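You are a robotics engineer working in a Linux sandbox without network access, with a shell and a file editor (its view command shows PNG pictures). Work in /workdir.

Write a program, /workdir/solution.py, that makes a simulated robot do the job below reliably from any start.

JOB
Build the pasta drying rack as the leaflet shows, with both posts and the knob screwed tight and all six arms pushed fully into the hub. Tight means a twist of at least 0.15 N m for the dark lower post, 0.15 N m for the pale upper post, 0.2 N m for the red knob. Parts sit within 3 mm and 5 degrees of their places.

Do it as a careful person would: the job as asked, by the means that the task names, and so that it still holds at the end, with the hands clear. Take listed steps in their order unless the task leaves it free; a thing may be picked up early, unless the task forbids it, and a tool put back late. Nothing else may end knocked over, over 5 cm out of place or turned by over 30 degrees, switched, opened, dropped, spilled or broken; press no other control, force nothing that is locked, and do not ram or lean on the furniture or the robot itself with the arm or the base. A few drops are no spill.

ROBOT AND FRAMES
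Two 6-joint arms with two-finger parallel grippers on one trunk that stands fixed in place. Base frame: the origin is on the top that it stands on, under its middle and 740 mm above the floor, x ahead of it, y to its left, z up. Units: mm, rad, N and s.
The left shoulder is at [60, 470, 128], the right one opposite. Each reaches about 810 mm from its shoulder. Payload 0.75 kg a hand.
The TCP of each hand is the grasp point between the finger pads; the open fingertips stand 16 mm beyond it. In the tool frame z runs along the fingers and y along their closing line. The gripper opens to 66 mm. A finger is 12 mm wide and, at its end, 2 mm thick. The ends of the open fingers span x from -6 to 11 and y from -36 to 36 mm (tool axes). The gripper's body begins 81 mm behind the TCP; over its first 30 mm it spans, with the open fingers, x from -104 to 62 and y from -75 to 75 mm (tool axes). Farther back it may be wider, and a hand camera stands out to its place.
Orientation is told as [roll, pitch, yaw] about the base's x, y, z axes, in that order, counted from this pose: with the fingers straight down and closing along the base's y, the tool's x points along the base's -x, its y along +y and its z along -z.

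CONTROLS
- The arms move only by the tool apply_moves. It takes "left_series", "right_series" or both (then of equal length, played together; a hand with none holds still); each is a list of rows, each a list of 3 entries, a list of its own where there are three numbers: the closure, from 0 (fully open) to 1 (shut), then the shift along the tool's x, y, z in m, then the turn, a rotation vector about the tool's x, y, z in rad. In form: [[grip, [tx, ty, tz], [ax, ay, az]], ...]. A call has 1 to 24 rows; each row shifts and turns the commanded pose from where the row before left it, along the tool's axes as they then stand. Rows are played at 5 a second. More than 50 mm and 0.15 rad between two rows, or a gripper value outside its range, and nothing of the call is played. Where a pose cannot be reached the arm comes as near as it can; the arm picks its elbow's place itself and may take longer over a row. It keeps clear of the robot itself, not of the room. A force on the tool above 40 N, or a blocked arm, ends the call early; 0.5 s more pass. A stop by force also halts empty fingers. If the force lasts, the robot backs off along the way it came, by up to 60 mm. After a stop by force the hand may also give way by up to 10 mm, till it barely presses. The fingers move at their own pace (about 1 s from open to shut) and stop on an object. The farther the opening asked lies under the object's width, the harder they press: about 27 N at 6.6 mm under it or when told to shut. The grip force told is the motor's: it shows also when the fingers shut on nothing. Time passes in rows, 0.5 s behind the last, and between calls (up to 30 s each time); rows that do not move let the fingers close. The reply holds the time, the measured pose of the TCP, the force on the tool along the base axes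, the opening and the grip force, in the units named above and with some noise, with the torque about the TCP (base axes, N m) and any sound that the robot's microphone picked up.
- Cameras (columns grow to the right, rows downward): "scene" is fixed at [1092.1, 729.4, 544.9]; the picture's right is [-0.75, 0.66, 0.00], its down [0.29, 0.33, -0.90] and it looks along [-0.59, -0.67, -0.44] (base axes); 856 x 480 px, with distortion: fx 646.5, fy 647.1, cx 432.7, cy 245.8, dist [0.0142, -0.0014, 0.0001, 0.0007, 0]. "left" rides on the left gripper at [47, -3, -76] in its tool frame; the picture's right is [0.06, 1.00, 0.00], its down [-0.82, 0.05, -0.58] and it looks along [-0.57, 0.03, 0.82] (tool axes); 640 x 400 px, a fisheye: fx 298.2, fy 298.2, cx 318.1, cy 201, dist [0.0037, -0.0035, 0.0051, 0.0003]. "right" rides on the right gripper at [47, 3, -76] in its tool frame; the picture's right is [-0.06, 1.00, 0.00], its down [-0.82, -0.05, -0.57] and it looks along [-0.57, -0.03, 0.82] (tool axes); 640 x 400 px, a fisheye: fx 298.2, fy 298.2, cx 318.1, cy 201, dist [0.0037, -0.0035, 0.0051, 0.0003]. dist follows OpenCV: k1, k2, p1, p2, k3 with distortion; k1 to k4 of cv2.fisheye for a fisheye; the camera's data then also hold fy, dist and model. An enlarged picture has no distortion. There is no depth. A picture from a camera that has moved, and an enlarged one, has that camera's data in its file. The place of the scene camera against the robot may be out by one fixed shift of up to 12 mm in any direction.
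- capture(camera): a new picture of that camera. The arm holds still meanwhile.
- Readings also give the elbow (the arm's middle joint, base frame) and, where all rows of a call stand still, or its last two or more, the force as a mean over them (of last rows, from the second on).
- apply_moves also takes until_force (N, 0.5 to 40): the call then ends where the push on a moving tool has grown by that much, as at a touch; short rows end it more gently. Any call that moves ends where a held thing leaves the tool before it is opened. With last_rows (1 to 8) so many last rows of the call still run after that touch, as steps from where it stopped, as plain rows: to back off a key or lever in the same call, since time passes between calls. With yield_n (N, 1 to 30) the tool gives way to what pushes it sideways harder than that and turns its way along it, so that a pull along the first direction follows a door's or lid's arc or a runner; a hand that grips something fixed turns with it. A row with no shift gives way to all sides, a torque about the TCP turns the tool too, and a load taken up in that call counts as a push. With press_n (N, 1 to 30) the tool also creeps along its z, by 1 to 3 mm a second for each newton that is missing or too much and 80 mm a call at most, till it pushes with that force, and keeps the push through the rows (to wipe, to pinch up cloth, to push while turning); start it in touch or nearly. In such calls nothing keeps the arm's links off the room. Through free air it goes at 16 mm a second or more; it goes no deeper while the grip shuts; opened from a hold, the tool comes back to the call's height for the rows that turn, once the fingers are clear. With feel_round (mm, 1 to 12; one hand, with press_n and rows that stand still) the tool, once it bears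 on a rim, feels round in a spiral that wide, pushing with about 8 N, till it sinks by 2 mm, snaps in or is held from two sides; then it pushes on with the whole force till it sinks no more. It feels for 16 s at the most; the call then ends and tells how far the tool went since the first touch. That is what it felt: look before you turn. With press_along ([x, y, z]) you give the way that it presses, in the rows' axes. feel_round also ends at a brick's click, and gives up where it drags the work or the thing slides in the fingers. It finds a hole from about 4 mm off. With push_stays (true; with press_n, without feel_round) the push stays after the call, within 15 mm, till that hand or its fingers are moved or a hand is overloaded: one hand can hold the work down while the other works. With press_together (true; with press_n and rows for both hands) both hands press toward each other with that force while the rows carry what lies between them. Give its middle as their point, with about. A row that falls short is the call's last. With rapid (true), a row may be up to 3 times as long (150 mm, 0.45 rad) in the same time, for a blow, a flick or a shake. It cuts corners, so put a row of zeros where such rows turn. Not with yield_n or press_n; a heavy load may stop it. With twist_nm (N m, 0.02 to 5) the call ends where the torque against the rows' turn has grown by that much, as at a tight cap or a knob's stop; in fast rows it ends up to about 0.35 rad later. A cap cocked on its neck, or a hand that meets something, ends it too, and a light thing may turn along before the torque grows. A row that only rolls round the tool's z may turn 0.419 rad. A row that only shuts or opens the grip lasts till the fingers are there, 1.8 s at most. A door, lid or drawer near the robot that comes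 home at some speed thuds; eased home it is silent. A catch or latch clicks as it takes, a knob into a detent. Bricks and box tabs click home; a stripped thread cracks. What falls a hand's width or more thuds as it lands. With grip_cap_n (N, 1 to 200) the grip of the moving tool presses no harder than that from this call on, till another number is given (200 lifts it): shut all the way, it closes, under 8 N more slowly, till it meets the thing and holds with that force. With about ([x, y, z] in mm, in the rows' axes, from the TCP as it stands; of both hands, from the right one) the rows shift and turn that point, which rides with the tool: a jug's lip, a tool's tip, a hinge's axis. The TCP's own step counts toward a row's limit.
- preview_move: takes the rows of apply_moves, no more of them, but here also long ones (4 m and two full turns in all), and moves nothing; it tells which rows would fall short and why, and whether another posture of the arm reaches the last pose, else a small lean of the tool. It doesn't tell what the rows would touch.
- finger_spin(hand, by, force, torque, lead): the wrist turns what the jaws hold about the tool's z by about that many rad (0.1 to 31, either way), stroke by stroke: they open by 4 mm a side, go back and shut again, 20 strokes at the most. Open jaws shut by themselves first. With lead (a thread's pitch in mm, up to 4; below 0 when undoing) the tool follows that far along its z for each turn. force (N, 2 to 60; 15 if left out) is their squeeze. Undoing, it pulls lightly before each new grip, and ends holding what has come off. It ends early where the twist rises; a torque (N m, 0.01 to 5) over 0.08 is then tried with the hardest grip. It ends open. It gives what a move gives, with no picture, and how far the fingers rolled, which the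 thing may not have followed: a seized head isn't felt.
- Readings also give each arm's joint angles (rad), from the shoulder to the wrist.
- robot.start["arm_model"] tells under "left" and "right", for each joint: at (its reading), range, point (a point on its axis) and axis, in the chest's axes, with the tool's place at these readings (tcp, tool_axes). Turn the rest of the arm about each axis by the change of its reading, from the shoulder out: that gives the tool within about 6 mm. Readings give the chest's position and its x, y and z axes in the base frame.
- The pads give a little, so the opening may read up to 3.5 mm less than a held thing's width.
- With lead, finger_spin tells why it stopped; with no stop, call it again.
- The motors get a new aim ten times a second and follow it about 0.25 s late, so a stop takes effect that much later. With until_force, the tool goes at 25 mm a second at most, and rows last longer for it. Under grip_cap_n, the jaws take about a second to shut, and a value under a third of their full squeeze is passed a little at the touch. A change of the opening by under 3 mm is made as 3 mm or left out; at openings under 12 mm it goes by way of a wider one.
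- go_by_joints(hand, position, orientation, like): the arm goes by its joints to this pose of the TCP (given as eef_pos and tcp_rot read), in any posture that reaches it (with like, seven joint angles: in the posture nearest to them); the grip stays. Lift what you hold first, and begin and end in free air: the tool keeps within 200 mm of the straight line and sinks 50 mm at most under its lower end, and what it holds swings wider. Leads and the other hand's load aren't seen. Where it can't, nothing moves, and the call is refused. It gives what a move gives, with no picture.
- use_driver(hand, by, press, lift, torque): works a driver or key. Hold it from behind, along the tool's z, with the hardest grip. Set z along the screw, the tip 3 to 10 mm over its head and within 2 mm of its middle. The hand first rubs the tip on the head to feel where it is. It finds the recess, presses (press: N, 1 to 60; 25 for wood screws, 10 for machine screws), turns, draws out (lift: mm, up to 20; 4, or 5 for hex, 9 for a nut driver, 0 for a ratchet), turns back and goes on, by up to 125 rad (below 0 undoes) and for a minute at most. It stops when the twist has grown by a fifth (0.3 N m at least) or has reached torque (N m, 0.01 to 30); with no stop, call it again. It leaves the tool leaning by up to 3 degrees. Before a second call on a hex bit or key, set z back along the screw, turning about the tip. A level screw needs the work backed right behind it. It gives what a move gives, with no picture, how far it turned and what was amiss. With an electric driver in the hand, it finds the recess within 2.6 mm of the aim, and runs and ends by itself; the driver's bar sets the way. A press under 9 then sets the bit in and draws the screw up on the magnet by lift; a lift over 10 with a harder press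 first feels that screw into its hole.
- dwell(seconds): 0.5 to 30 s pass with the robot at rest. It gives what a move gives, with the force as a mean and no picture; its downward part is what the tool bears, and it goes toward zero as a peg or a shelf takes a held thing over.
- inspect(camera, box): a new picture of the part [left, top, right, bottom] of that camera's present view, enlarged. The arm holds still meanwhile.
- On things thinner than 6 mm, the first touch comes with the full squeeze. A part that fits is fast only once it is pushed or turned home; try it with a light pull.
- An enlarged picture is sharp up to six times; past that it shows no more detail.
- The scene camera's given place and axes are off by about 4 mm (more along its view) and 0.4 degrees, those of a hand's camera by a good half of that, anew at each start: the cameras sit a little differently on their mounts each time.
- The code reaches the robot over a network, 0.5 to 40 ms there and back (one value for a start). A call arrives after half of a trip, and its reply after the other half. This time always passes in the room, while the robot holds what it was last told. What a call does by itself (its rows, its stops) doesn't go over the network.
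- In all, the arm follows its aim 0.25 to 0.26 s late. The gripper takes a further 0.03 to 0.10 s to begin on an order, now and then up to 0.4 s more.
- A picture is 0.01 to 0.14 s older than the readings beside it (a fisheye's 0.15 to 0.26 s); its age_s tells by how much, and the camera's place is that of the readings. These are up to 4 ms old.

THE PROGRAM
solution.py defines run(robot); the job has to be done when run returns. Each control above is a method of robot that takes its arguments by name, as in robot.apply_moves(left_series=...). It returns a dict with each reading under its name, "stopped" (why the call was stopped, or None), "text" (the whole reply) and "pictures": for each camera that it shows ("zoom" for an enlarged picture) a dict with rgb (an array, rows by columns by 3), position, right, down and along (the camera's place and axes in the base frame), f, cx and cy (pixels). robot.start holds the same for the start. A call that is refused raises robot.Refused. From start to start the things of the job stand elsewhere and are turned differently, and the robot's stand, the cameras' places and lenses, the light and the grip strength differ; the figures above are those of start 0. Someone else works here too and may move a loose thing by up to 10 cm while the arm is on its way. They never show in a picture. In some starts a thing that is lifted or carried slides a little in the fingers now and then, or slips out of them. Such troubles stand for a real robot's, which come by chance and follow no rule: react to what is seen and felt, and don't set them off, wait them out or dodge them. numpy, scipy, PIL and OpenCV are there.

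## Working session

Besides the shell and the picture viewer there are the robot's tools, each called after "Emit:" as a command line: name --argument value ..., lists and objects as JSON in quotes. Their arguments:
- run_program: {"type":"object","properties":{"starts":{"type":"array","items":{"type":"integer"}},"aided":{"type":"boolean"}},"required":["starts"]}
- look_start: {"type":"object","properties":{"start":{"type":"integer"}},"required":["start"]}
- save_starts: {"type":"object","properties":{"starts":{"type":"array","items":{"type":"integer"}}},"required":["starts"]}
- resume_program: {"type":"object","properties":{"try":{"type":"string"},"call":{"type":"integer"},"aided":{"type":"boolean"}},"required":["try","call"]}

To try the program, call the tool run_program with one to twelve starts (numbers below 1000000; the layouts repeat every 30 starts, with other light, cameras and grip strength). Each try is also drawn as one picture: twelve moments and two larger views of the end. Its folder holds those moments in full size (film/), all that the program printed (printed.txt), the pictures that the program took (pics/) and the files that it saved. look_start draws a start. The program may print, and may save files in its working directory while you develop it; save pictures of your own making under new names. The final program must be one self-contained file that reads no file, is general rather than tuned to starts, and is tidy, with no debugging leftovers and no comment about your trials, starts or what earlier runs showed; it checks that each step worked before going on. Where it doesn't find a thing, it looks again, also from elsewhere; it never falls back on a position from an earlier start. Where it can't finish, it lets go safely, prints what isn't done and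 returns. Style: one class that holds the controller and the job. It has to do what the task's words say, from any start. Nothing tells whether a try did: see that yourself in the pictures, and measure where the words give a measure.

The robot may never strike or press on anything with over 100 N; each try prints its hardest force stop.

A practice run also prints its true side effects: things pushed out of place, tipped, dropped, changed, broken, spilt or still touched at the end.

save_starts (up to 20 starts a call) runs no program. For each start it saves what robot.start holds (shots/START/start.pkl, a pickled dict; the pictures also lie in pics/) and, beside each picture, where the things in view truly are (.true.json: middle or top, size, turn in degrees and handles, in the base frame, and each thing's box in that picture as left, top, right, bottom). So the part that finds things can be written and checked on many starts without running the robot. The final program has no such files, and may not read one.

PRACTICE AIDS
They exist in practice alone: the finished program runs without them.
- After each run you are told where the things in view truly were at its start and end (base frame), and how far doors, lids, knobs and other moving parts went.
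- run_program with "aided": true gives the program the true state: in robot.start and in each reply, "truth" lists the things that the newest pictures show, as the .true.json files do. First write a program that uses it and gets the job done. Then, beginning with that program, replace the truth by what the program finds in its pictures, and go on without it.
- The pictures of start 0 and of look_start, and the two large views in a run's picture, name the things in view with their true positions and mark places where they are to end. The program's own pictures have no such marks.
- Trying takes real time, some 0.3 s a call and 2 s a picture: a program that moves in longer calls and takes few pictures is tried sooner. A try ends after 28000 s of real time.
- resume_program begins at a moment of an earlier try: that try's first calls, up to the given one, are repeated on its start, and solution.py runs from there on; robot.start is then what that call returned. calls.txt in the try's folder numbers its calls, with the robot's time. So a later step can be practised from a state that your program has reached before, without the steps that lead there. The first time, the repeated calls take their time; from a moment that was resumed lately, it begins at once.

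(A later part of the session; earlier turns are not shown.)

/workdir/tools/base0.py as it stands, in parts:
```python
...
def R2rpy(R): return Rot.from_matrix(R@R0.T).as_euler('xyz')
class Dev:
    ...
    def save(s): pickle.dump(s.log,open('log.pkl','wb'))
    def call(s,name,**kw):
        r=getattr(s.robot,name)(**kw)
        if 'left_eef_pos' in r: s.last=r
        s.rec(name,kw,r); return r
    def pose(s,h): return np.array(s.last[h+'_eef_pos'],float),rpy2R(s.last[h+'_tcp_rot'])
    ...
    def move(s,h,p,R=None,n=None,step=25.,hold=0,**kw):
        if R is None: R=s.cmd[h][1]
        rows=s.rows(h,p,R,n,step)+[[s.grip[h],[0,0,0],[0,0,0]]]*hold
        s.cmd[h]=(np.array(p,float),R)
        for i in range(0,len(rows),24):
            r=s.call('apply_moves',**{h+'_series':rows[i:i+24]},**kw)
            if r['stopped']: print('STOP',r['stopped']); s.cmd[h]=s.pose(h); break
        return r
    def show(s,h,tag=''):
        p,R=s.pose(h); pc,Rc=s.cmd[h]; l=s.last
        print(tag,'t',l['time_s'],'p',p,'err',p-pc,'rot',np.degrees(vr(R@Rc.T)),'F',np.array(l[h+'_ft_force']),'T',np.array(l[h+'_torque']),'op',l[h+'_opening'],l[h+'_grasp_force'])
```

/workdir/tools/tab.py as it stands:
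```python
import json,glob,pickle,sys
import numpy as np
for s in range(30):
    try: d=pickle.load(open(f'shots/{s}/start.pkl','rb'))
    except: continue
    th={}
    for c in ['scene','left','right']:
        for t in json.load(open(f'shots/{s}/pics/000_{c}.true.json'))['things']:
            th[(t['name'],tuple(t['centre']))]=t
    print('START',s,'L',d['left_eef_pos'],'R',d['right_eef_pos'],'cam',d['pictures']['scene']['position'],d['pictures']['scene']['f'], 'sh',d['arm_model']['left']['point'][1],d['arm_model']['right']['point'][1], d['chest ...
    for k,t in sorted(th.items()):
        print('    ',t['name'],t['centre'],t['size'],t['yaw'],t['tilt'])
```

```bash
cd /workdir; ls runs/004_start0 runs/004_start0/pics; sed -n 1,62p runs/004_start0/printed.txt | cut -c1-150
```

```text
runs/004_start0:
calls.txt
film
film.png
log.pkl
pics
printed.txt
solution.py

runs/004_start0/pics:
000_left.json
000_left.png
000_right.json
000_right.png
000_scene.json
000_scene.png
076_left.json
076_left.png
time_s: 0.8
left_eef_pos: [334.0, 252.7, 273.8]
left_tcp_rot: [0.009, 0.011, -0.002]
left_ft_force: [-0.4, -0.3, 0.6]
left_mean force: [0.32, -0.19, -0.04]
left_torque: [-0.01, -0.08, -0.02]
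left_opening: 65.9
left_grasp_force: 0.1
left_joint angles: [0.67, -0.012, 0.0, 1.433, 0.0, 1.735, 0.668]
left_elbow: [104.2, 434.9, 428.8]
right_eef_pos: [389.0, -625.3, 207.1]
right_tcp_rot: [0.014, 0.031, 0.0]
right_ft_force: [2.7, -0.6, 2.6]
right_mean force: [2.29, -0.55, 1.92]
right_torque: [-0.01, 0.19, -0.05]
right_opening: 65.9
right_grasp_force: 0.0
right_joint angles: [-0.442, 0.04, 0.0, 1.592, 0.0, 1.545, -0.442]
right_elbow: [124.9, -500.9, 424.9]
left joints allow a turn about the tool's z of: [3.665, -2.269]
chest position: [-0.2, 0.0, 128.0]
chest axes: [[1.0, 0.0, 0.0], [0.0, 1.0, 0.0], [0.0, 0.0, 1.0]] [] 0.5441188812255859
zero t 0.8 p [334.  252.7 273.8] err [ 0.  -0.1  0. ] rot [ 0.   -0.   -0.11] F [-0.4 -0.3  0.6] T [-0.01 -0.08 -0.02] op 65.9 0.1
zero t 2.3 p [334.  252.7 273.8] err [ 0.  -0.1  0. ] rot [ 0.   -0.   -0.11] F [-0.2 -1.4 -0.3] T [ 0.   -0.04  0.02] op 65.9 0.0
move t 4.0 p [419.6 328.2 206.2] err [-0.4 -1.8  6.2] rot [-0.52 -0.52  0.11] F [ 2.5 -0.9  5.8] T [0.14 0.26 0.03] op 65.9 0.1
dwell t 5.6 p [419.8 328.3 205.6] err [-0.2 -1.7  5.6] rot [-0.63 -0.52  0.11] F [ 1.6 -1.7  5.2] T [0.14 0.22 0.01] op 65.9 0.0
dwell t 9.1 p [419.6 328.5 204.4] err [-0.4 -1.5  4.4] rot [-0.63 -0.4   0.11] F [ 0.2 -1.5  3.8] T [0.13 0.21 0.04] op 65.9 0.0
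ax0 1 t 9.9 p [420.  329.  203.4] err [-2.  -1.   3.4] rot [-0.52 -0.29  0.11] F [-4.6  0.5  1. ] T [0.11 0.1  0.05] op 65.9 0.0
ax0 1 t 10.6 p [421.  329.4 200.8] err [-3.  -0.6  0.8] rot [-0.4   0.06  0.06] F [-12.4   4.2  -6.6] T [ 0.02 -0.11  0.02] op 65.9 0.0
ax0 1 t 11.3 p [423.1 328.7 200.9] err [-2.9 -1.3  0.9] rot [-0.4  -0.    0.06] F [-12.8   4.2  -6.2] T [-0.08 -0.28  0.  ] op 65.9 0.0
ax0 1 t 12.1 p [425. 329. 200.] err [-3. -1.  0.] rot [-0.4  -0.    0.06] F [-13.    4.   -6.2] T [-0.03 -0.26  0.02] op 65.9 0.1
ax0 1 t 12.8 p [427.6 328.7 200.5] err [-2.4 -1.3  0.5] rot [-0.4  -0.    0.06] F [-12.7   4.5  -6.5] T [-0.1  -0.29  0.05] op 65.9 0.1
ax0 1 t 13.6 p [429.8 329.6 200.2] err [-2.2 -0.4  0.2] rot [-0.4  -0.    0.06] F [-13.2   3.4  -6.2] T [-0.04 -0.31  0.03] op 65.9 0.0
ax0 -1 t 14.3 p [429.9 329.7 200.3] err [-0.1 -0.3  0.3] rot [-0.4  -0.    0.06] F [-6.7  2.8 -2.7] T [-0.02 -0.24  0.  ] op 65.9 0.0
ax0 -1 t 15.0 p [429.9 329.6 200.3] err [ 1.9 -0.4  0.3] rot [-0.4  -0.    0.06] F [ 6.2 -2.   2.7] T [ 0.03 -0.02 -0.04] op 65.9 0.0
ax0 -1 t 15.8 p [428.7 330.  198.7] err [ 2.7  0.  -1.3] rot [-0.29  0.29  0.12] F [ 9.7 -2.1  5. ] T [ 0.05  0.07 -0.06] op 65.9 0.0
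ax0 -1 t 16.5 p [427.4 329.6 196.8] err [ 3.4 -0.4 -3.2] rot [-0.23  0.57  0.  ] F [10.8 -2.7  4.4] T [ 0.09  0.15 -0.05] op 65.9 0.1
ax0 -1 t 17.3 p [424.9 330.1 193.3] err [ 2.9  0.1 -6.7] rot [0.   1.09 0.  ] F [12.8 -4.   5. ] T [ 0.16  0.28 -0.02] op 65.9 0.0
ax0 -1 t 18.0 p [423.2 329.5 193. ] err [ 3.2 -0.5 -7. ] rot [-0.    1.2   0.11] F [13.9 -4.6  5.2] T [ 0.12  0.25 -0.03] op 65.9 0.2
ax1 1 t 18.8 p [422.3 329.8 193.3] err [ 2.3 -2.2 -6.7] rot [-0.    1.2   0.11] F [13.3 -6.2  3.6] T [0.14 0.26 0.01] op 65.9 0.1
ax1 1 t 19.5 p [421.8 330.8 193.4] err [ 1.8 -3.2 -6.6] rot [-0.    1.2   0.11] F [13.3 -4.6  3.9] T [0.1  0.27 0.02] op 65.9 0.0
ax1 1 t 20.2 p [422.1 333.2 193.4] err [ 2.1 -2.8 -6.6] rot [-0.    1.2   0.11] F [14.6 -6.4  4.4] T [0.17 0.28 0.01] op 65.9 0.0
ax1 1 t 21.0 p [421.9 335.3 193.6] err [ 1.9 -2.7 -6.4] rot [-0.    1.2   0.11] F [12.5 -6.7  4.8] T [0.11 0.25 0.05] op 65.9 0.1
ax1 1 t 21.7 p [421.9 336.8 193.7] err [ 1.9 -3.2 -6.3] rot [-0.    1.2   0.11] F [13.2 -6.1  4.2] T [0.15 0.3  0.05] op 65.9 0.0
ax1 1 t 22.5 p [422.  338.5 193.6] err [ 2.  -3.5 -6.4] rot [-0.    1.2   0.11] F [12.  -6.1  3.7] T [0.17 0.27 0.02] op 65.9 0.1
ax1 -1 t 23.2 p [421.9 338.5 193.6] err [ 1.9 -1.5 -6.4] rot [-0.    1.2   0.11] F [ 9.1 -3.   2.3] T [0.13 0.22 0.03] op 65.9 0.0
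ax1 -1 t 23.9 p [421.7 338.1 193.6] err [ 1.7  0.1 -6.4] rot [-0.    1.2   0.11] F [ 8.  -2.   0.8] T [ 0.11  0.17 -0.02] op 65.9 0.1
ax1 -1 t 24.7 p [421.5 336.9 193.8] err [ 1.5  0.9 -6.2] rot [-0.    1.2   0.11] F [ 4.8 -0.4 -2. ] T [ 0.08  0.15 -0.06] op 65.9 0.0
ax1 -1 t 25.4 p [420.6 334.8 193.7] err [ 0.6  0.8 -6.3] rot [0.   1.09 0.  ] F [ 1.3  0.5 -3.2] T [ 0.04  0.04 -0.01] op 65.9 0.1
ax1 -1 t 26.2 p [420.3 333.  193.9] err [ 0.3  1.  -6.1] rot [0.   1.09 0.  ] F [-5.   2.3 -6.3] T [ 0.01 -0.11 -0.04] op 65.9 0.0
ax1 -1 t 26.9 p [419.6 331.3 194.3] err [-0.4  1.3 -5.7] rot [-0.    0.97  0.11] F [-4.9  2.3 -7.1] T [-0.04 -0.12 -0.01] op 65.9 0.1
ax2 1 t 27.6 p [419.7 330.8 195.2] err [-0.3  0.8 -6.8] rot [-0.    0.97  0.11] F [-5.   3.6 -6.9] T [-0.08 -0.27 -0.05] op 65.9 0.0
ax2 1 t 28.4 p [419.5 330.2 197. ] err [-0.5  0.2 -7. ] rot [-0.    0.97  0.11] F [-4.4  2.9 -7.5] T [-0.05 -0.27 -0.05] op 65.9 0.1
ax2 1 t 29.1 p [419.9 330.1 200.7] err [-0.1  0.1 -5.3] rot [-0.11  0.86  0.  ] F [-6.   2.7 -7.7] T [-0.07 -0.34 -0.01] op 65.9 0.1
ax2 1 t 29.9 p [419.7 330.1 201.1] err [-0.3  0.1 -6.9] rot [-0.11  0.97  0.  ] F [-5.3  2.9 -6.9] T [-0.08 -0.29 -0.03] op 65.9 0.1
ax2 1 t 30.6 p [419.7 330.3 202.6] err [-0.3  0.3 -7.4] rot [0.   0.97 0.  ] F [-5.3  2.1 -7.6] T [-0.06 -0.27  0.  ] op 65.9 0.1
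ax2 1 t 31.4 p [419.7 330.1 204.3] err [-0.3  0.1 -7.7] rot [0.   1.09 0.  ] F [-5.3  2.8 -7.9] T [-0.07 -0.31  0.  ] op 65.9 0.2
ax2 -1 t 32.1 p [419.8 330.  204.6] err [-0.2  0.  -5.4] rot [0.   1.03 0.  ] F [ 0.1 -0.1 -3.2] T [ 0.08  0.07 -0.03] op 65.9 0.1
ax2 -1 t 32.9 p [420.5 329.9 204.7] err [ 0.5 -0.1 -3.3] rot [-0.11  0.8   0.  ] F [ 4.4 -1.4  1.5] T [0.1  0.26 0.  ] op 65.9 0.1
ax2 -1 t 33.6 p [420.9 329.7 204.7] err [ 0.9 -0.3 -1.3] rot [-0.17  0.69  0.  ] F [ 3.3 -1.3  1.7] T [0.13 0.29 0.02] op 65.9 0.1
ax2 -1 t 34.3 p [421.9 329.4 204.4] err [ 1.9 -0.6  0.4] rot [-0.29  0.4   0.  ] F [ 5.8 -0.2  3.9] T [ 0.13  0.29 -0.01] op 65.9 0.2
ax2 -1 t 35.1 p [421.8 329.2 201.6] err [ 1.8 -0.8 -0.4] rot [-0.29  0.4   0.  ] F [ 8.  -3.2  5.6] T [ 0.17  0.28 -0.04] op 65.9 0.0
```

```bash
cd /workdir; cat > tools/kin.py <<'E'
import numpy as np
from scipy.spatial.transform import Rotation as Rot
R0=np.diag([-1.,1.,-1.])
def rv(v): return Rot.from_rotvec(v).as_matrix()
def vr(R): return Rot.from_matrix(R).as_rotvec()
def rpy2R(r): return Rot.from_euler('xyz',r).as_matrix()@R0
def rx(a): c,s=np.cos(a),np.sin(a); return np.array([[1,0,0],[0,c,-s],[0,s,c]])
def ry(a): c,s=np.cos(a),np.sin(a); return np.array([[c,0,s],[0,1,0],[-s,0,c]])
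def rz(a): c,s=np.cos(a),np.sin(a); return np.array([[c,-s,0],[s,c,0],[0,0,1]])
IDX=[0,1,3,4,5,6]
class Kin:
    def __init__(s,m,chest=(0,0,128.)):
        s.at=np.array(m['at'])[IDX]; s.pt=np.array(m['point'])[IDX]+chest; s.ax=np.array(m['axis'])[IDX]
        s.ax/=np.linalg.norm(s.ax,axis=1)[:,None]
        s.tcp=np.array(m['tcp'])+chest; s.R=Rot.from_matrix(np.array(m['tool_axes']).T).as_matrix()
        s.rng=np.array(m['range'])[IDX]
    def fk(s,q,jac=False):
        R=np.eye(3); t=np.zeros(3); A=[];P=[]
        for i in range(6):
            A.append(R@s.ax[i]); P.append(R@s.pt[i]+t)
            Ri=rv(s.ax[i]*(q[i]-s.at[i])); t=t+R@(s.pt[i]-Ri@s.pt[i]); R=R@Ri
        p=R@s.tcp+t
        if not jac: return p,R@s.R
        A=np.array(A);P=np.array(P)
        return p,R@s.R,np.vstack([np.cross(A,p-P).T,A.T])
    def ik(s,p,R,q):
        q=np.array(q,float)
        for i in range(30):
            p0,Rr,J=s.fk(q,True); e=np.r_[p-p0,vr(R@Rr.T)*200]; J=J*np.r_[1,1,1,200,200,200][:,None]
            if np.linalg.norm(e)<1e-3: break
            dq=np.linalg.solve(J.T@J+1.0*np.eye(6),J.T@e); q+=dq*min(1,0.3/np.abs(dq).max())
        return q
E
cat > scratch/a1.py <<'E'
import sys; sys.path.insert(0,'tools')
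from kin import *
import pickle
np.set_printoptions(precision=2, suppress=True, linewidth=200)
L=pickle.load(open('runs/004_start0/log.pkl','rb'))
K=Kin(L[0]['arm_model']['left'])
X=[];T=[]
for i,l in enumerate(L):
    if 'left_eef_pos' not in l: continue
    q=np.array(l['left_joint angles'])[IDX]
    p,R,J=K.fk(q,True)
    qc=K.ik(*l['cmd']['left'],q)
    tau=J[:3].T@np.array(l['left_ft_force'])/1000+J[3:].T@np.array(l['left_torque'])
    X.append(q-qc);T.append(tau)
    if i%2==0: print(i,'fkerr',p-l['left_eef_pos'],'dq(deg)',np.degrees(q-qc),'tau',tau)
X=np.array(X);T=np.array(T)
for j in range(6): print(j,np.polyfit(X[:,j],T[:,j],1),np.std(T[:,j]-np.polyval(np.polyfit(X[:,j],T[:,j],1),X[:,j])))
E
python3 scratch/a1.py
```

```text
0 fkerr [ 0.24  0.06 -0.05] dq(deg) [-0.02  0.02 -0.01 -0.02 -0.03 -0.09] tau [ 0.14  0.15  0.31  0.03  0.14 -0.04]
2 fkerr [ 0.24  0.16 -0.05] dq(deg) [-0.02  0.02 -0.01 -0.02 -0.03 -0.09] tau [ 0.41  0.18 -0.05  0.21 -0.17  0.02]
4 fkerr [ 0.11 -0.14 -0.39] dq(deg) [ 0.06 -0.38 -0.5   0.38  0.24  0.11] tau [ 0.37 -1.59 -1.77  0.16 -0.18  0.01]
6 fkerr [-0.22  0.04 -0.56] dq(deg) [ 0.05 -0.57  0.19  0.38  0.08  0.1 ] tau [ 0.42 -0.59  0.81  0.18  1.02  0.05]
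8 fkerr [ 0.32  0.19 -0.19] dq(deg) [ 0.09 -0.48  0.49  0.38 -0.14  0.2 ] tau [ 0.28  1.15  4.52  0.1   2.4  -0.  ]
10 fkerr [ 0.25  0.17 -0.18] dq(deg) [ 0.07 -0.4   0.47  0.38 -0.2   0.23] tau [0.09 1.28 4.59 0.04 2.39 0.05]
12 fkerr [-0.06 -0.31 -0.16] dq(deg) [-0.1  -0.11  0.12  0.38 -0.2  -0.05] tau [-0.09  0.31  2.16 -0.12  1.22 -0.  ]
14 fkerr [-0.06 -0.16  0.24] dq(deg) [-0.31  0.61 -0.59  0.38  0.15 -0.26] tau [-0.53 -1.19 -3.57 -0.31 -1.87 -0.06]
16 fkerr [ 0.12 -0.15 -0.01] dq(deg) [-0.35  1.32 -0.44  0.38  0.13 -0.3 ] tau [-0.31 -0.76 -4.17 -0.2  -2.34 -0.02]
18 fkerr [-0.24  0.44  0.25] dq(deg) [-0.06  1.3  -0.45  0.38  0.22 -0.01] tau [ 0.38 -0.14 -4.07  0.18 -2.62  0.01]
20 fkerr [ 0.11 -0.11  0.43] dq(deg) [ 0.09  1.4  -0.63  0.38  0.3   0.14] tau [ 0.31 -0.33 -4.57  0.12 -2.84  0.01]
22 fkerr [ 0.17  0.05 -0.4 ] dq(deg) [ 0.14  1.44 -0.56  0.38  0.26  0.19] tau [ 0.4  -0.34 -4.19  0.22 -2.54  0.05]
24 fkerr [ 0.34  0.33 -0.5 ] dq(deg) [-0.15  1.38 -0.45  0.38  0.26  0.02] tau [-0.14 -0.01 -2.6  -0.09 -1.65  0.03]
26 fkerr [-0.04  0.17  0.07] dq(deg) [-0.42  1.   -0.11  0.38  0.19 -0.37] tau [-0.43  1.24 -0.29 -0.28 -0.77 -0.06]
28 fkerr [-0.33  0.1  -0.03] dq(deg) [-0.35  0.73  0.24  0.38  0.11 -0.3 ] tau [-0.1   1.97  3.   -0.14  0.97 -0.04]
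30 fkerr [ 0.05  0.32 -0.15] dq(deg) [-0.34  0.62  0.53  0.38 -0.19 -0.29] tau [-0.55  1.98  3.1  -0.35  0.89 -0.05]
32 fkerr [ 0.72 -0.14  0.03] dq(deg) [-0.22  0.66  0.15  0.38 -0.09 -0.18] tau [-0.12  2.16  3.38 -0.14  0.95 -0.01]
34 fkerr [-0.11  0.06 -0.36] dq(deg) [-0.22  0.7   0.59  0.38 -0.21 -0.18] tau [-0.02  2.23  3.22 -0.06  0.84 -0.  ]
36 fkerr [ 0.28  0.17 -0.27] dq(deg) [-0.22  0.7   0.19  0.38  0.08 -0.18] tau [ 0.05  1.34  1.01 -0.04  0.06 -0.03]
38 fkerr [-0.03  0.17  0.39] dq(deg) [-0.22  0.55 -0.53  0.38  0.54 -0.18] tau [-0.01 -0.07 -0.95 -0.01 -0.39  0.02]
40 fkerr [0.03 0.3  0.49] dq(deg) [-0.22  0.5  -0.67  0.38  0.38 -0.18] tau [ 0.07 -1.21 -3.23 -0.03 -1.39 -0.04]
42 fkerr [0.06 0.2  0.41] dq(deg) [-0.37  0.11 -0.15  0.45 -0.3  -0.3 ] tau [-0.56  0.36  0.23 -0.22 -0.28 -0.05]
44 fkerr [-0.01  0.02  0.25] dq(deg) [-0.3  -0.56  0.48  0.5  -0.46 -0.35] tau [-0.5   1.44  4.94 -0.01  2.54 -0.01]
46 fkerr [-0.1  -0.4   0.16] dq(deg) [ 0.11 -0.04 -0.04  0.1  -0.06 -0.06] tau [-0.23 -0.57 -0.96 -0.17 -0.14  0.04]
48 fkerr [0.17 0.26 0.37] dq(deg) [ 0.15  0.74 -0.44  0.05  0.1   0.1 ] tau [ 0.1  -0.89 -3.7  -0.05 -1.92  0.01]
50 fkerr [ 0.4  -0.11  0.  ] dq(deg) [ 0.05  0.17  0.41  0.24 -0.22  0.02] tau [-0.14  1.58  3.81 -0.17  1.61  0.04]
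52 fkerr [ 0.21 -0.19 -0.22] dq(deg) [ 0.07 -0.64  0.7   0.13 -0.51  0.04] tau [0.54 1.14 4.27 0.14 2.21 0.03]
54 fkerr [-0.13  0.06  0.43] dq(deg) [-0.21  0.34 -0.56  0.41  0.29 -0.13] tau [ 0.08 -1.19 -2.99  0.17 -1.27  0.03]
56 fkerr [-0.09 -0.29 -0.25] dq(deg) [-0.35  1.55 -0.67  0.64  0.41 -0.38] tau [-0.07 -0.79 -4.52  0.08 -2.6  -0.02]
58 fkerr [ 0.02  0.53 -0.63] dq(deg) [-0.17  1.39 -0.39  0.26  0.07 -0.19] tau [-0.17 -0.25 -4.2  -0.02 -2.64 -0.02]
60 fkerr [0.08 0.04 0.02] dq(deg) [-0.17  1.11 -0.22  0.38 -0.16 -0.49] tau [-0.09 -0.12 -3.47  0.04 -2.34 -0.03]
62 fkerr [ 0.48 -0.24  0.22] dq(deg) [-0.05  1.11 -0.22  0.15 -0.16  0.31] tau [ 0.1   0.38 -0.83  0.12 -1.06  0.04]
64 fkerr [ 0.4  -0.09 -0.08] dq(deg) [-0.05  1.11 -0.22  0.38 -0.16 -0.19] tau [-0.19  0.68 -0.48 -0.08 -0.9  -0.04]
0 [74.77  0.16] 0.23656452056465663
1 [-18.75   0.41] 1.0713433213633357
2 [377.55   0.22] 1.1059795020929757
3 [-11.47   0.05] 0.1661691960316264
4 [-245.87   -0.34] 1.2989537312290962
5 [6.15 0.01] 0.02170992193208859
```

View /workdir/runs/003_start0/pics/010_zoom.png

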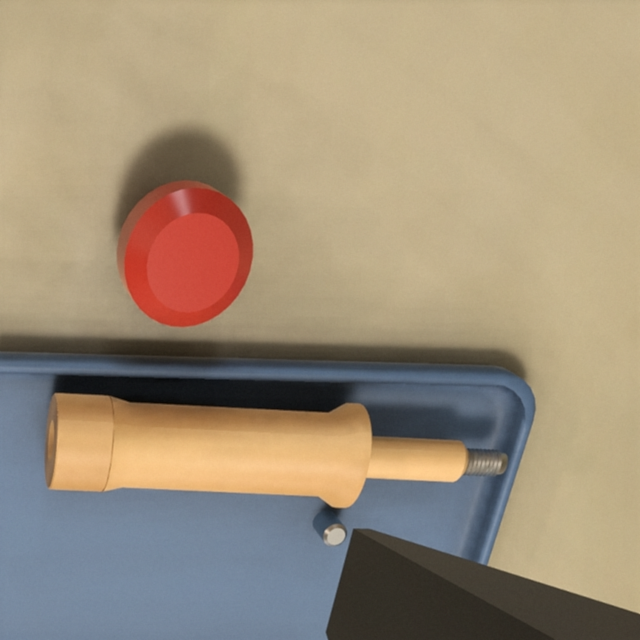

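View /workdir/runs/004_start0/film.png

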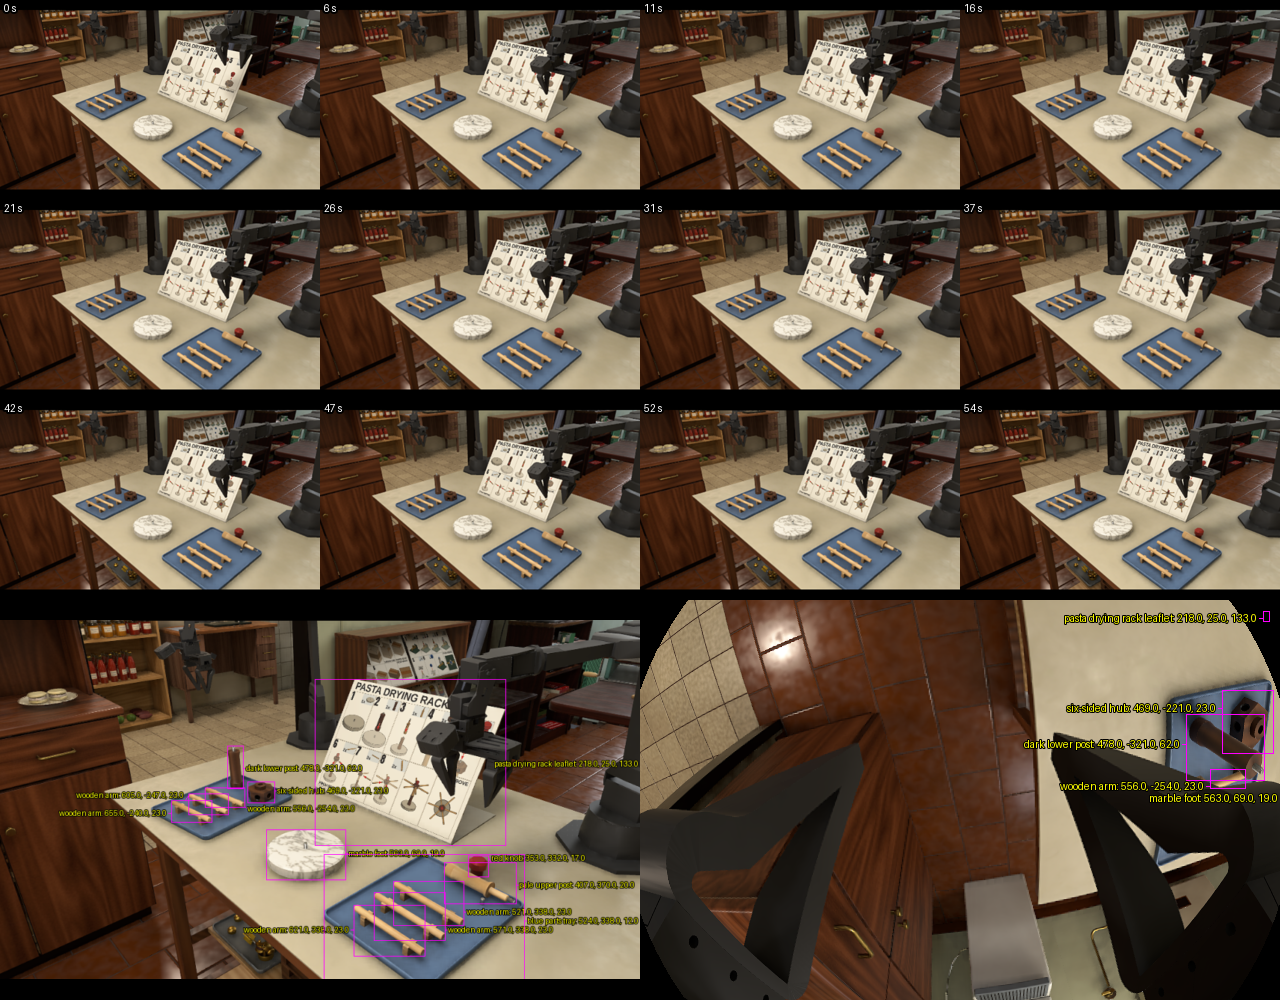

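```bash
cd /workdir; cat > scratch/a2.py <<'E'
import cv2,numpy as np,pickle,json,sys
sys.path.insert(0,'tools')
# colour statistics of materials over starts (scene + hand cameras), via true positions
def proj(p,X):
    d=np.atleast_2d(X)-p['position']; x=d@p['right']; y=d@p['down']; z=d@p['along']
    if p.get('model')=='fisheye':
        r=np.hypot(x,y); th=np.arctan2(r,z); s=th/r
        return np.c_[p['cx']+p['f']*x*s,p['cy']+p['f']*y*s]
    return np.c_[p['cx']+p['f']*x/z,p['cy']+p['f']*y/z]
tiles=[]
for s in range(20):
    d=pickle.load(open(f'shots/{s}/start.pkl','rb'))
    tiles.append(np.hstack([cv2.resize(d['pictures'][c]['rgb'][:,:,::-1],(240,150),interpolation=cv2.INTER_AREA) for c in ('left','right')]))
    print(s,[ (c,round(d['pictures'][c]['f']),d['pictures'][c]['rgb'].shape[:2],d['pictures'][c]['model']) for c in ('scene','left','right')], np.round(d['pictures']['scene']['position']), np.round(d['pictures']['scene']['dist'][:2],3), np.round(d['left_eef_pos']),np.round(d['right_eef_pos']))
cv2.imwrite('scratch/a.jpg',np.vstack([np.hstack(tiles[i*4:i*4+4]) for i in range(5)]))
E
python3 scratch/a2.py | cut -c1-220; python3 tools/tab.py | grep -E "pale|knob|foot|leaflet" | awk '{printf "%s %s %s%s%s yaw %s tilt %s\n",$1,$2,$(NF-7),$(NF-6),$(NF-5),$(NF-1),$NF}' | sort | grep -E "pale|knob" | tr '\n' ';'
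```

```text
0 [('scene', 646, (480, 856), 'radial'), ('left', 298, (400, 640), 'fisheye'), ('right', 298, (400, 640), 'fisheye')] [1092.  729.  545.] [ 0.014 -0.001] [334. 253. 274.] [ 389. -625.  207.]
1 [('scene', 627, (480, 856), 'radial'), ('left', 298, (400, 640), 'fisheye'), ('right', 298, (400, 640), 'fisheye')] [ 893. -877.  407.] [ 0.014 -0.001] [368. 254. 220.] [344. -86. 219.]
2 [('scene', 646, (480, 856), 'radial'), ('left', 298, (400, 640), 'fisheye'), ('right', 298, (400, 640), 'fisheye')] [1491.  866.  631.] [ 0.014 -0.001] [362. 389. 296.] [ 392. -619.  206.]
3 [('scene', 646, (480, 856), 'radial'), ('left', 298, (400, 640), 'fisheye'), ('right', 298, (400, 640), 'fisheye')] [1140.  750.  490.] [ 0.014 -0.001] [307. 331. 333.] [290.   3. 218.]
4 [('scene', 646, (480, 856), 'radial'), ('left', 298, (400, 640), 'fisheye'), ('right', 298, (400, 640), 'fisheye')] [1287.  588.  340.] [ 0.014 -0.001] [352. 226. 252.] [ 373. -656.  209.]
5 [('scene', 524, (480, 856), 'radial'), ('left', 298, (400, 640), 'fisheye'), ('right', 298, (400, 640), 'fisheye')] [664. 853. 493.] [ 0.014 -0.001] [288. 303. 349.] [ 396. -610.  205.]
6 [('scene', 646, (480, 856), 'radial'), ('left', 298, (400, 640), 'fisheye'), ('right', 298, (400, 640), 'fisheye')] [1136.  644.  469.] [ 0.014 -0.001] [314. 164. 266.] [345. -80. 219.]
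7 [('scene', 646, (480, 856), 'radial'), ('left', 298, (400, 640), 'fisheye'), ('right', 298, (400, 640), 'fisheye')] [1088.  701.  375.] [ 0.014 -0.001] [312. 168. 252.] [ 366. -666.  206.]
8 [('scene', 639, (480, 856), 'radial'), ('left', 298, (400, 640), 'fisheye'), ('right', 298, (400, 640), 'fisheye')] [1151. -816.  599.] [ 0.014 -0.001] [399. 430. 248.] [ 394. -614.  206.]
9 [('scene', 646, (480, 856), 'radial'), ('left', 298, (400, 640), 'fisheye'), ('right', 298, (400, 640), 'fisheye')] [ 955. 1178.  430.] [ 0.014 -0.001] [270. 763. 270.] [ 371. -659.  206.]
10 [('scene', 646, (480, 856), 'radial'), ('left', 298, (400, 640), 'fisheye'), ('right', 298, (400, 640), 'fisheye')] [1120. 1146.  498.] [ 0.014 -0.001] [396. 327. 249.] [ 397. -605.  208.]
11 [('scene', 646, (480, 856), 'radial'), ('left', 298, (400, 640), 'fisheye'), ('right', 298, (400, 640), 'fisheye')] [1052. 1011.  611.] [ 0.014 -0.001] [205. 696. 294.] [ 380. -643.  210.]
12 [('scene', 597, (480, 856), 'radial'), ('left', 298, (400, 640), 'fisheye'), ('right', 298, (400, 640), 'fisheye')] [ 931. -716.  436.] [ 0.014 -0.001] [430. 384. 221.] [347. -70. 219.]
13 [('scene', 632, (480, 856), 'radial'), ('left', 298, (400, 640), 'fisheye'), ('right', 298, (400, 640), 'fisheye')] [1188. -845.  422.] [ 0.014 -0.001] [316. 275. 323.] [ 400. -601.  205.]
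14 [('scene', 646, (480, 856), 'radial'), ('left', 298, (400, 640), 'fisheye'), ('right', 298, (400, 640), 'fisheye')] [1507.  986.  612.] [ 0.014 -0.001] [386. 320. 253.] [ 384. -635.  206.]
15 [('scene', 646, (480, 856), 'radial'), ('left', 298, (400, 640), 'fisheye'), ('right', 298, (400, 640), 'fisheye')] [1400.  827.  438.] [ 0.014 -0.001] [348. 233. 220.] [ 335. -116.  219.]
16 [('scene', 646, (480, 856), 'radial'), ('left', 298, (400, 640), 'fisheye'), ('right', 298, (400, 640), 'fisheye')] [1226. -564.  343.] [ 0.014 -0.001] [290. 302. 350.] [348. -64. 218.]
17 [('scene', 646, (480, 856), 'radial'), ('left', 298, (400, 640), 'fisheye'), ('right', 298, (400, 640), 'fisheye')] [1234. -818.  643.] [ 0.014 -0.001] [232. 786. 260.] [ 392. -620.  209.]
18 [('scene', 552, (480, 856), 'radial'), ('left', 298, (400, 640), 'fisheye'), ('right', 298, (400, 640), 'fisheye')] [932. 708. 449.] [ 0.014 -0.001] [303. 289. 343.] [286. -53. 273.]
19 [('scene', 646, (480, 856), 'radial'), ('left', 298, (400, 640), 'fisheye'), ('right', 298, (400, 640), 'fisheye')] [950. 835. 456.] [ 0.014 -0.001] [373. 296. 252.] [ 385. -634.  206.]
pale upper [335.0,314.0,17.0] yaw 119.0 tilt 87;pale upper [340.0,171.0,15.0] yaw 75.0 tilt 89;pale upper [347.0,371.0,15.0] yaw 80.0 tilt 89;pale upper [353.0,449.0,15.0] yaw 85.0 tilt 89;pale upper [354.0,275.0,15.0] yaw -93.0 tilt 89;pale upper [379.0,346.0,74.0] yaw 71.0 tilt 0;pale upper [395.0,282.0,20.0] yaw -107.0 tilt 89;pale upper [407.0,370.0,20.0] yaw -91.0 tilt 89;pale upper [408.0,275.0,20.0] yaw 7.0 tilt 89;pale upper [419.0,377.0,20.0] yaw -1.0 tilt 89;pale upper [425.0,234.0,20.0] yaw -71.0 tilt 89;pale upper [427.0,411.0,20.0] yaw -94.0 tilt 89;pale upper [433.0,446.0,74.0] yaw 72.0 tilt 0;pale upper [461.0,330.0,19.0] yaw 100.0 tilt 89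;pale upper [470.0,430.0,74.0] yaw 86.0 tilt 0;pale upper [478.0,322.0,20.0] yaw 121.0 tilt 89;pale upper [479.0,451.0,20.0] yaw -124.0 tilt 89;pale upper [481.0,406.0,20.0] yaw -143.0 tilt 89;pale upper [677.0,430.0,15.0] yaw 74.0 tilt 89;pale upper [680.0,333.0,15.0] yaw 76.0 tilt 89;red knob [300.0,396.0,17.0] yaw 81.0 tilt 180;red knob [301.0,235.0,17.0] yaw -145.0 tilt 0;red knob [353.0,332.0,17.0] yaw -30.0 tilt 0;red knob [353.0,339.0,17.0] yaw -132.0 tilt 0;red knob [358.0,407.0,17.0] yaw 55.0 tilt 0;red knob [361.0,340.0,17.0] yaw 3.0 tilt 0;red knob [364.0,336.0,17.0] yaw -90.0 tilt 0;red knob [367.0,381.0,17.0] yaw -76.0 tilt 0;red knob [385.0,236.0,22.0] yaw -154.0 tilt 0;red knob [386.0,348.0,22.0] yaw -131.0 tilt 0;red knob [420.0,317.0,22.0] yaw 107.0 tilt 0;red knob [429.0,334.0,22.0] yaw -111.0 tilt 0;red knob [450.0,347.0,22.0] yaw 39.0 tilt 0;red knob [459.0,312.0,22.0] yaw 66.0 tilt 0;red knob [467.0,329.0,22.0] yaw 86.0 tilt 0;red knob [487.0,333.0,22.0] yaw -94.0 tilt 0;red knob [488.0,346.0,22.0] yaw 79.0 tilt 0;red knob [630.0,348.0,17.0] yaw -70.0 tilt 0;red knob [676.0,314.0,17.0] yaw -86.0 tilt 0;red knob [679.0,380.0,17.0] yaw -15.0 tilt 0;
```

View /workdir/scratch/a.jpg

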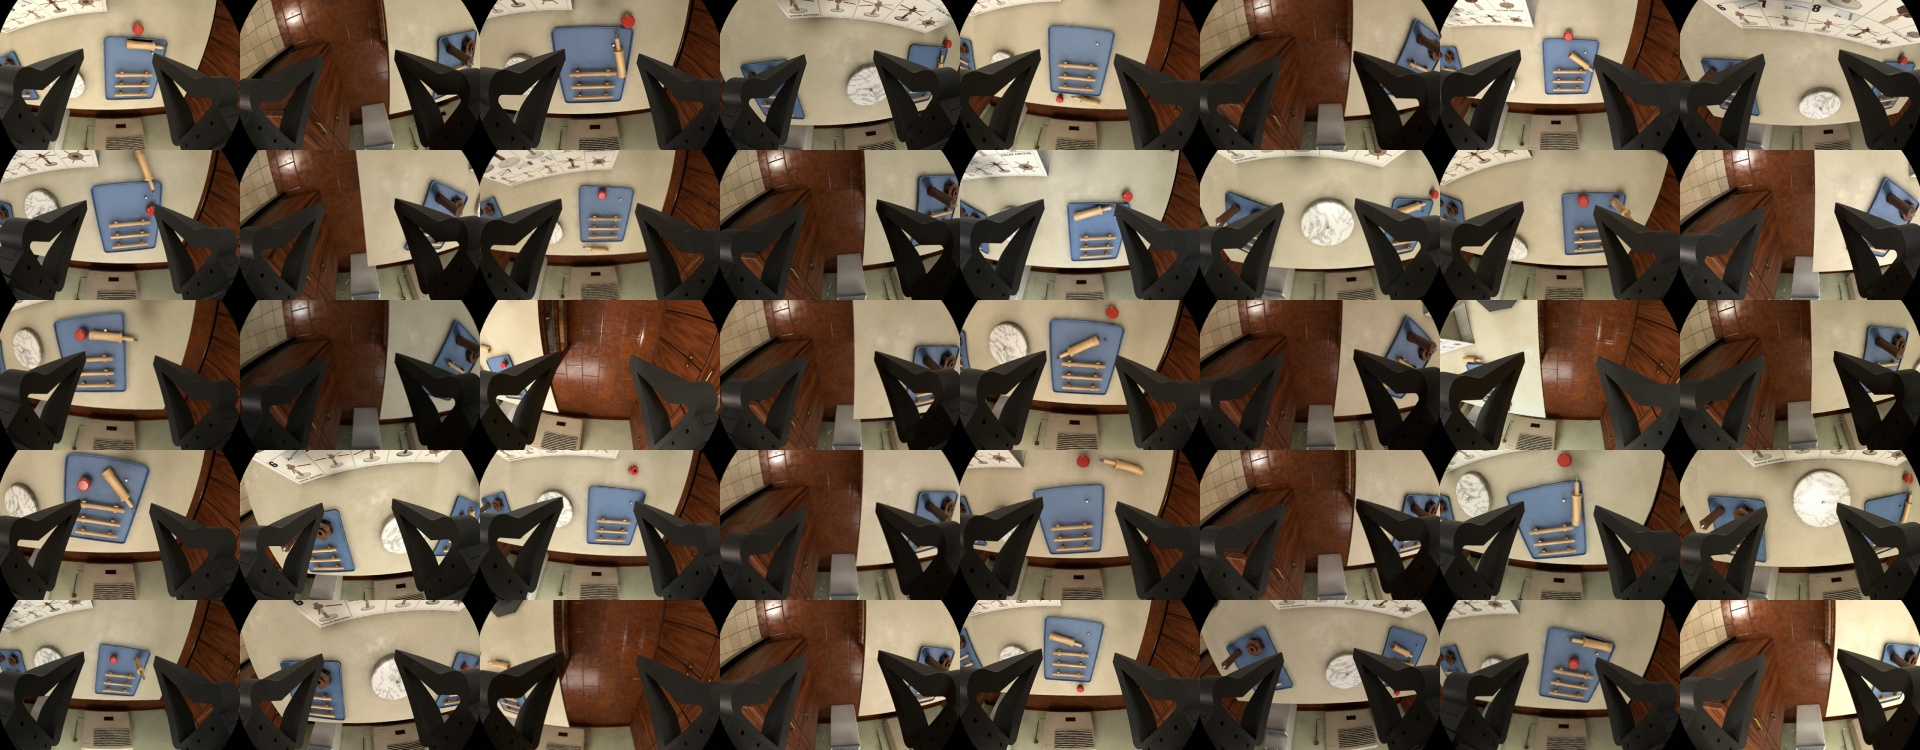

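```bash
cd /workdir
cat tools/base0.py > solution.py; cat >> solution.py <<'E'
def proj(p,X):
    d=np.atleast_2d(X)-p['position']; x=d@p['right']; y=d@p['down']; z=d@p['along']
    if p.get('model')=='fisheye':
        r=np.hypot(x,y); th=np.arctan2(r,z); s=th/r
        return np.c_[p['cx']+p['f']*x*s,p['cy']+p['f']*y*s]
    return np.c_[p['cx']+p['f']*x/z,p['cy']+p['f']*y/z]
def rx(a): return rv([np.radians(a),0,0])
def ry(a): return rv([0,np.radians(a),0])
def rz(a): return rv([0,0,np.radians(a)])
def run(robot):
    d=Dev(robot); sc=robot.start['pictures']['scene']
    def zoom(X,rad):
        u=proj(sc,X)[0]; r=rad*sc['f']/np.linalg.norm(np.array(X)-sc['position'])
        d.call('inspect',camera='scene',box=[int(max(0,u[0]-r)),int(max(0,u[1]-r)),int(min(855,u[0]+r)),int(min(479,u[1]+r))])
    T=robot.start['truth']
    for t in T:
        if t['name'] in('marble foot','six-sided hub','dark lower post','pale upper post','red knob'): zoom(t['centre'],max(t['size'])*0.55)
    rng=np.random.default_rng(1)
    for h,s in (('left',1),('right',-1)):
        d.move(h,[400,s*330,260],R0)
    for y in (330,-300): zoom([530,y,10],130)
    for h,s in (('left',1),('right',-1)):
        P=[([420,330,200],0,0,0),([420,330,260],0,0,0),([480,330,180],0,0,0),([400,250,180],0,0,-40),([420,180,200],0,0,-60),([430,150,180],0,0,-20),
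           ([540,300,170],0,0,-90),([540,400,170],0,20,-90),([560,200,170],0,-20,90),([560,120,190],0,-30,-90),([520,330,170],0,0,180-1e-3),([620,330,170],0,20,150),([560,150,180],0,0,90),([480,330,170],0,0,45),
           ([420,330,200],0,0,0),([420,330,180],25,0,0),([420,330,180],-25,0,0),([450,330,180],0,25,0),([450,330,180],0,-25,0),([500,100,200],0,-25,-45),([500,250,200],20,-35,-90),([400,330,260],0,0,0)]
        for p,ro,pi,ya in P:
            p=[p[0],s*p[1],p[2]]; R=rz(s*ya)@ry(pi)@rx(s*ro)@R0
            if abs(ya)>120 or abs(R2rpy(d.cmd[h][1])[2])>2.1:
                d.move(h,p,rz(s*ya/2+np.degrees(R2rpy(d.cmd[h][1])[2])/2)@R0)
            d.move(h,p,R,hold=2); d.call('capture',camera=h)
            e=d.pose(h)[0]-p
            if np.linalg.norm(e)>12: d.show(h,str(p))
            if (ro,pi,ya) in ((0,0,-40),(0,0,45),(0,0,-90)): zoom(np.array(p)+[0,0,70],130)
    d.save()
E
```

```text
(no output)
```

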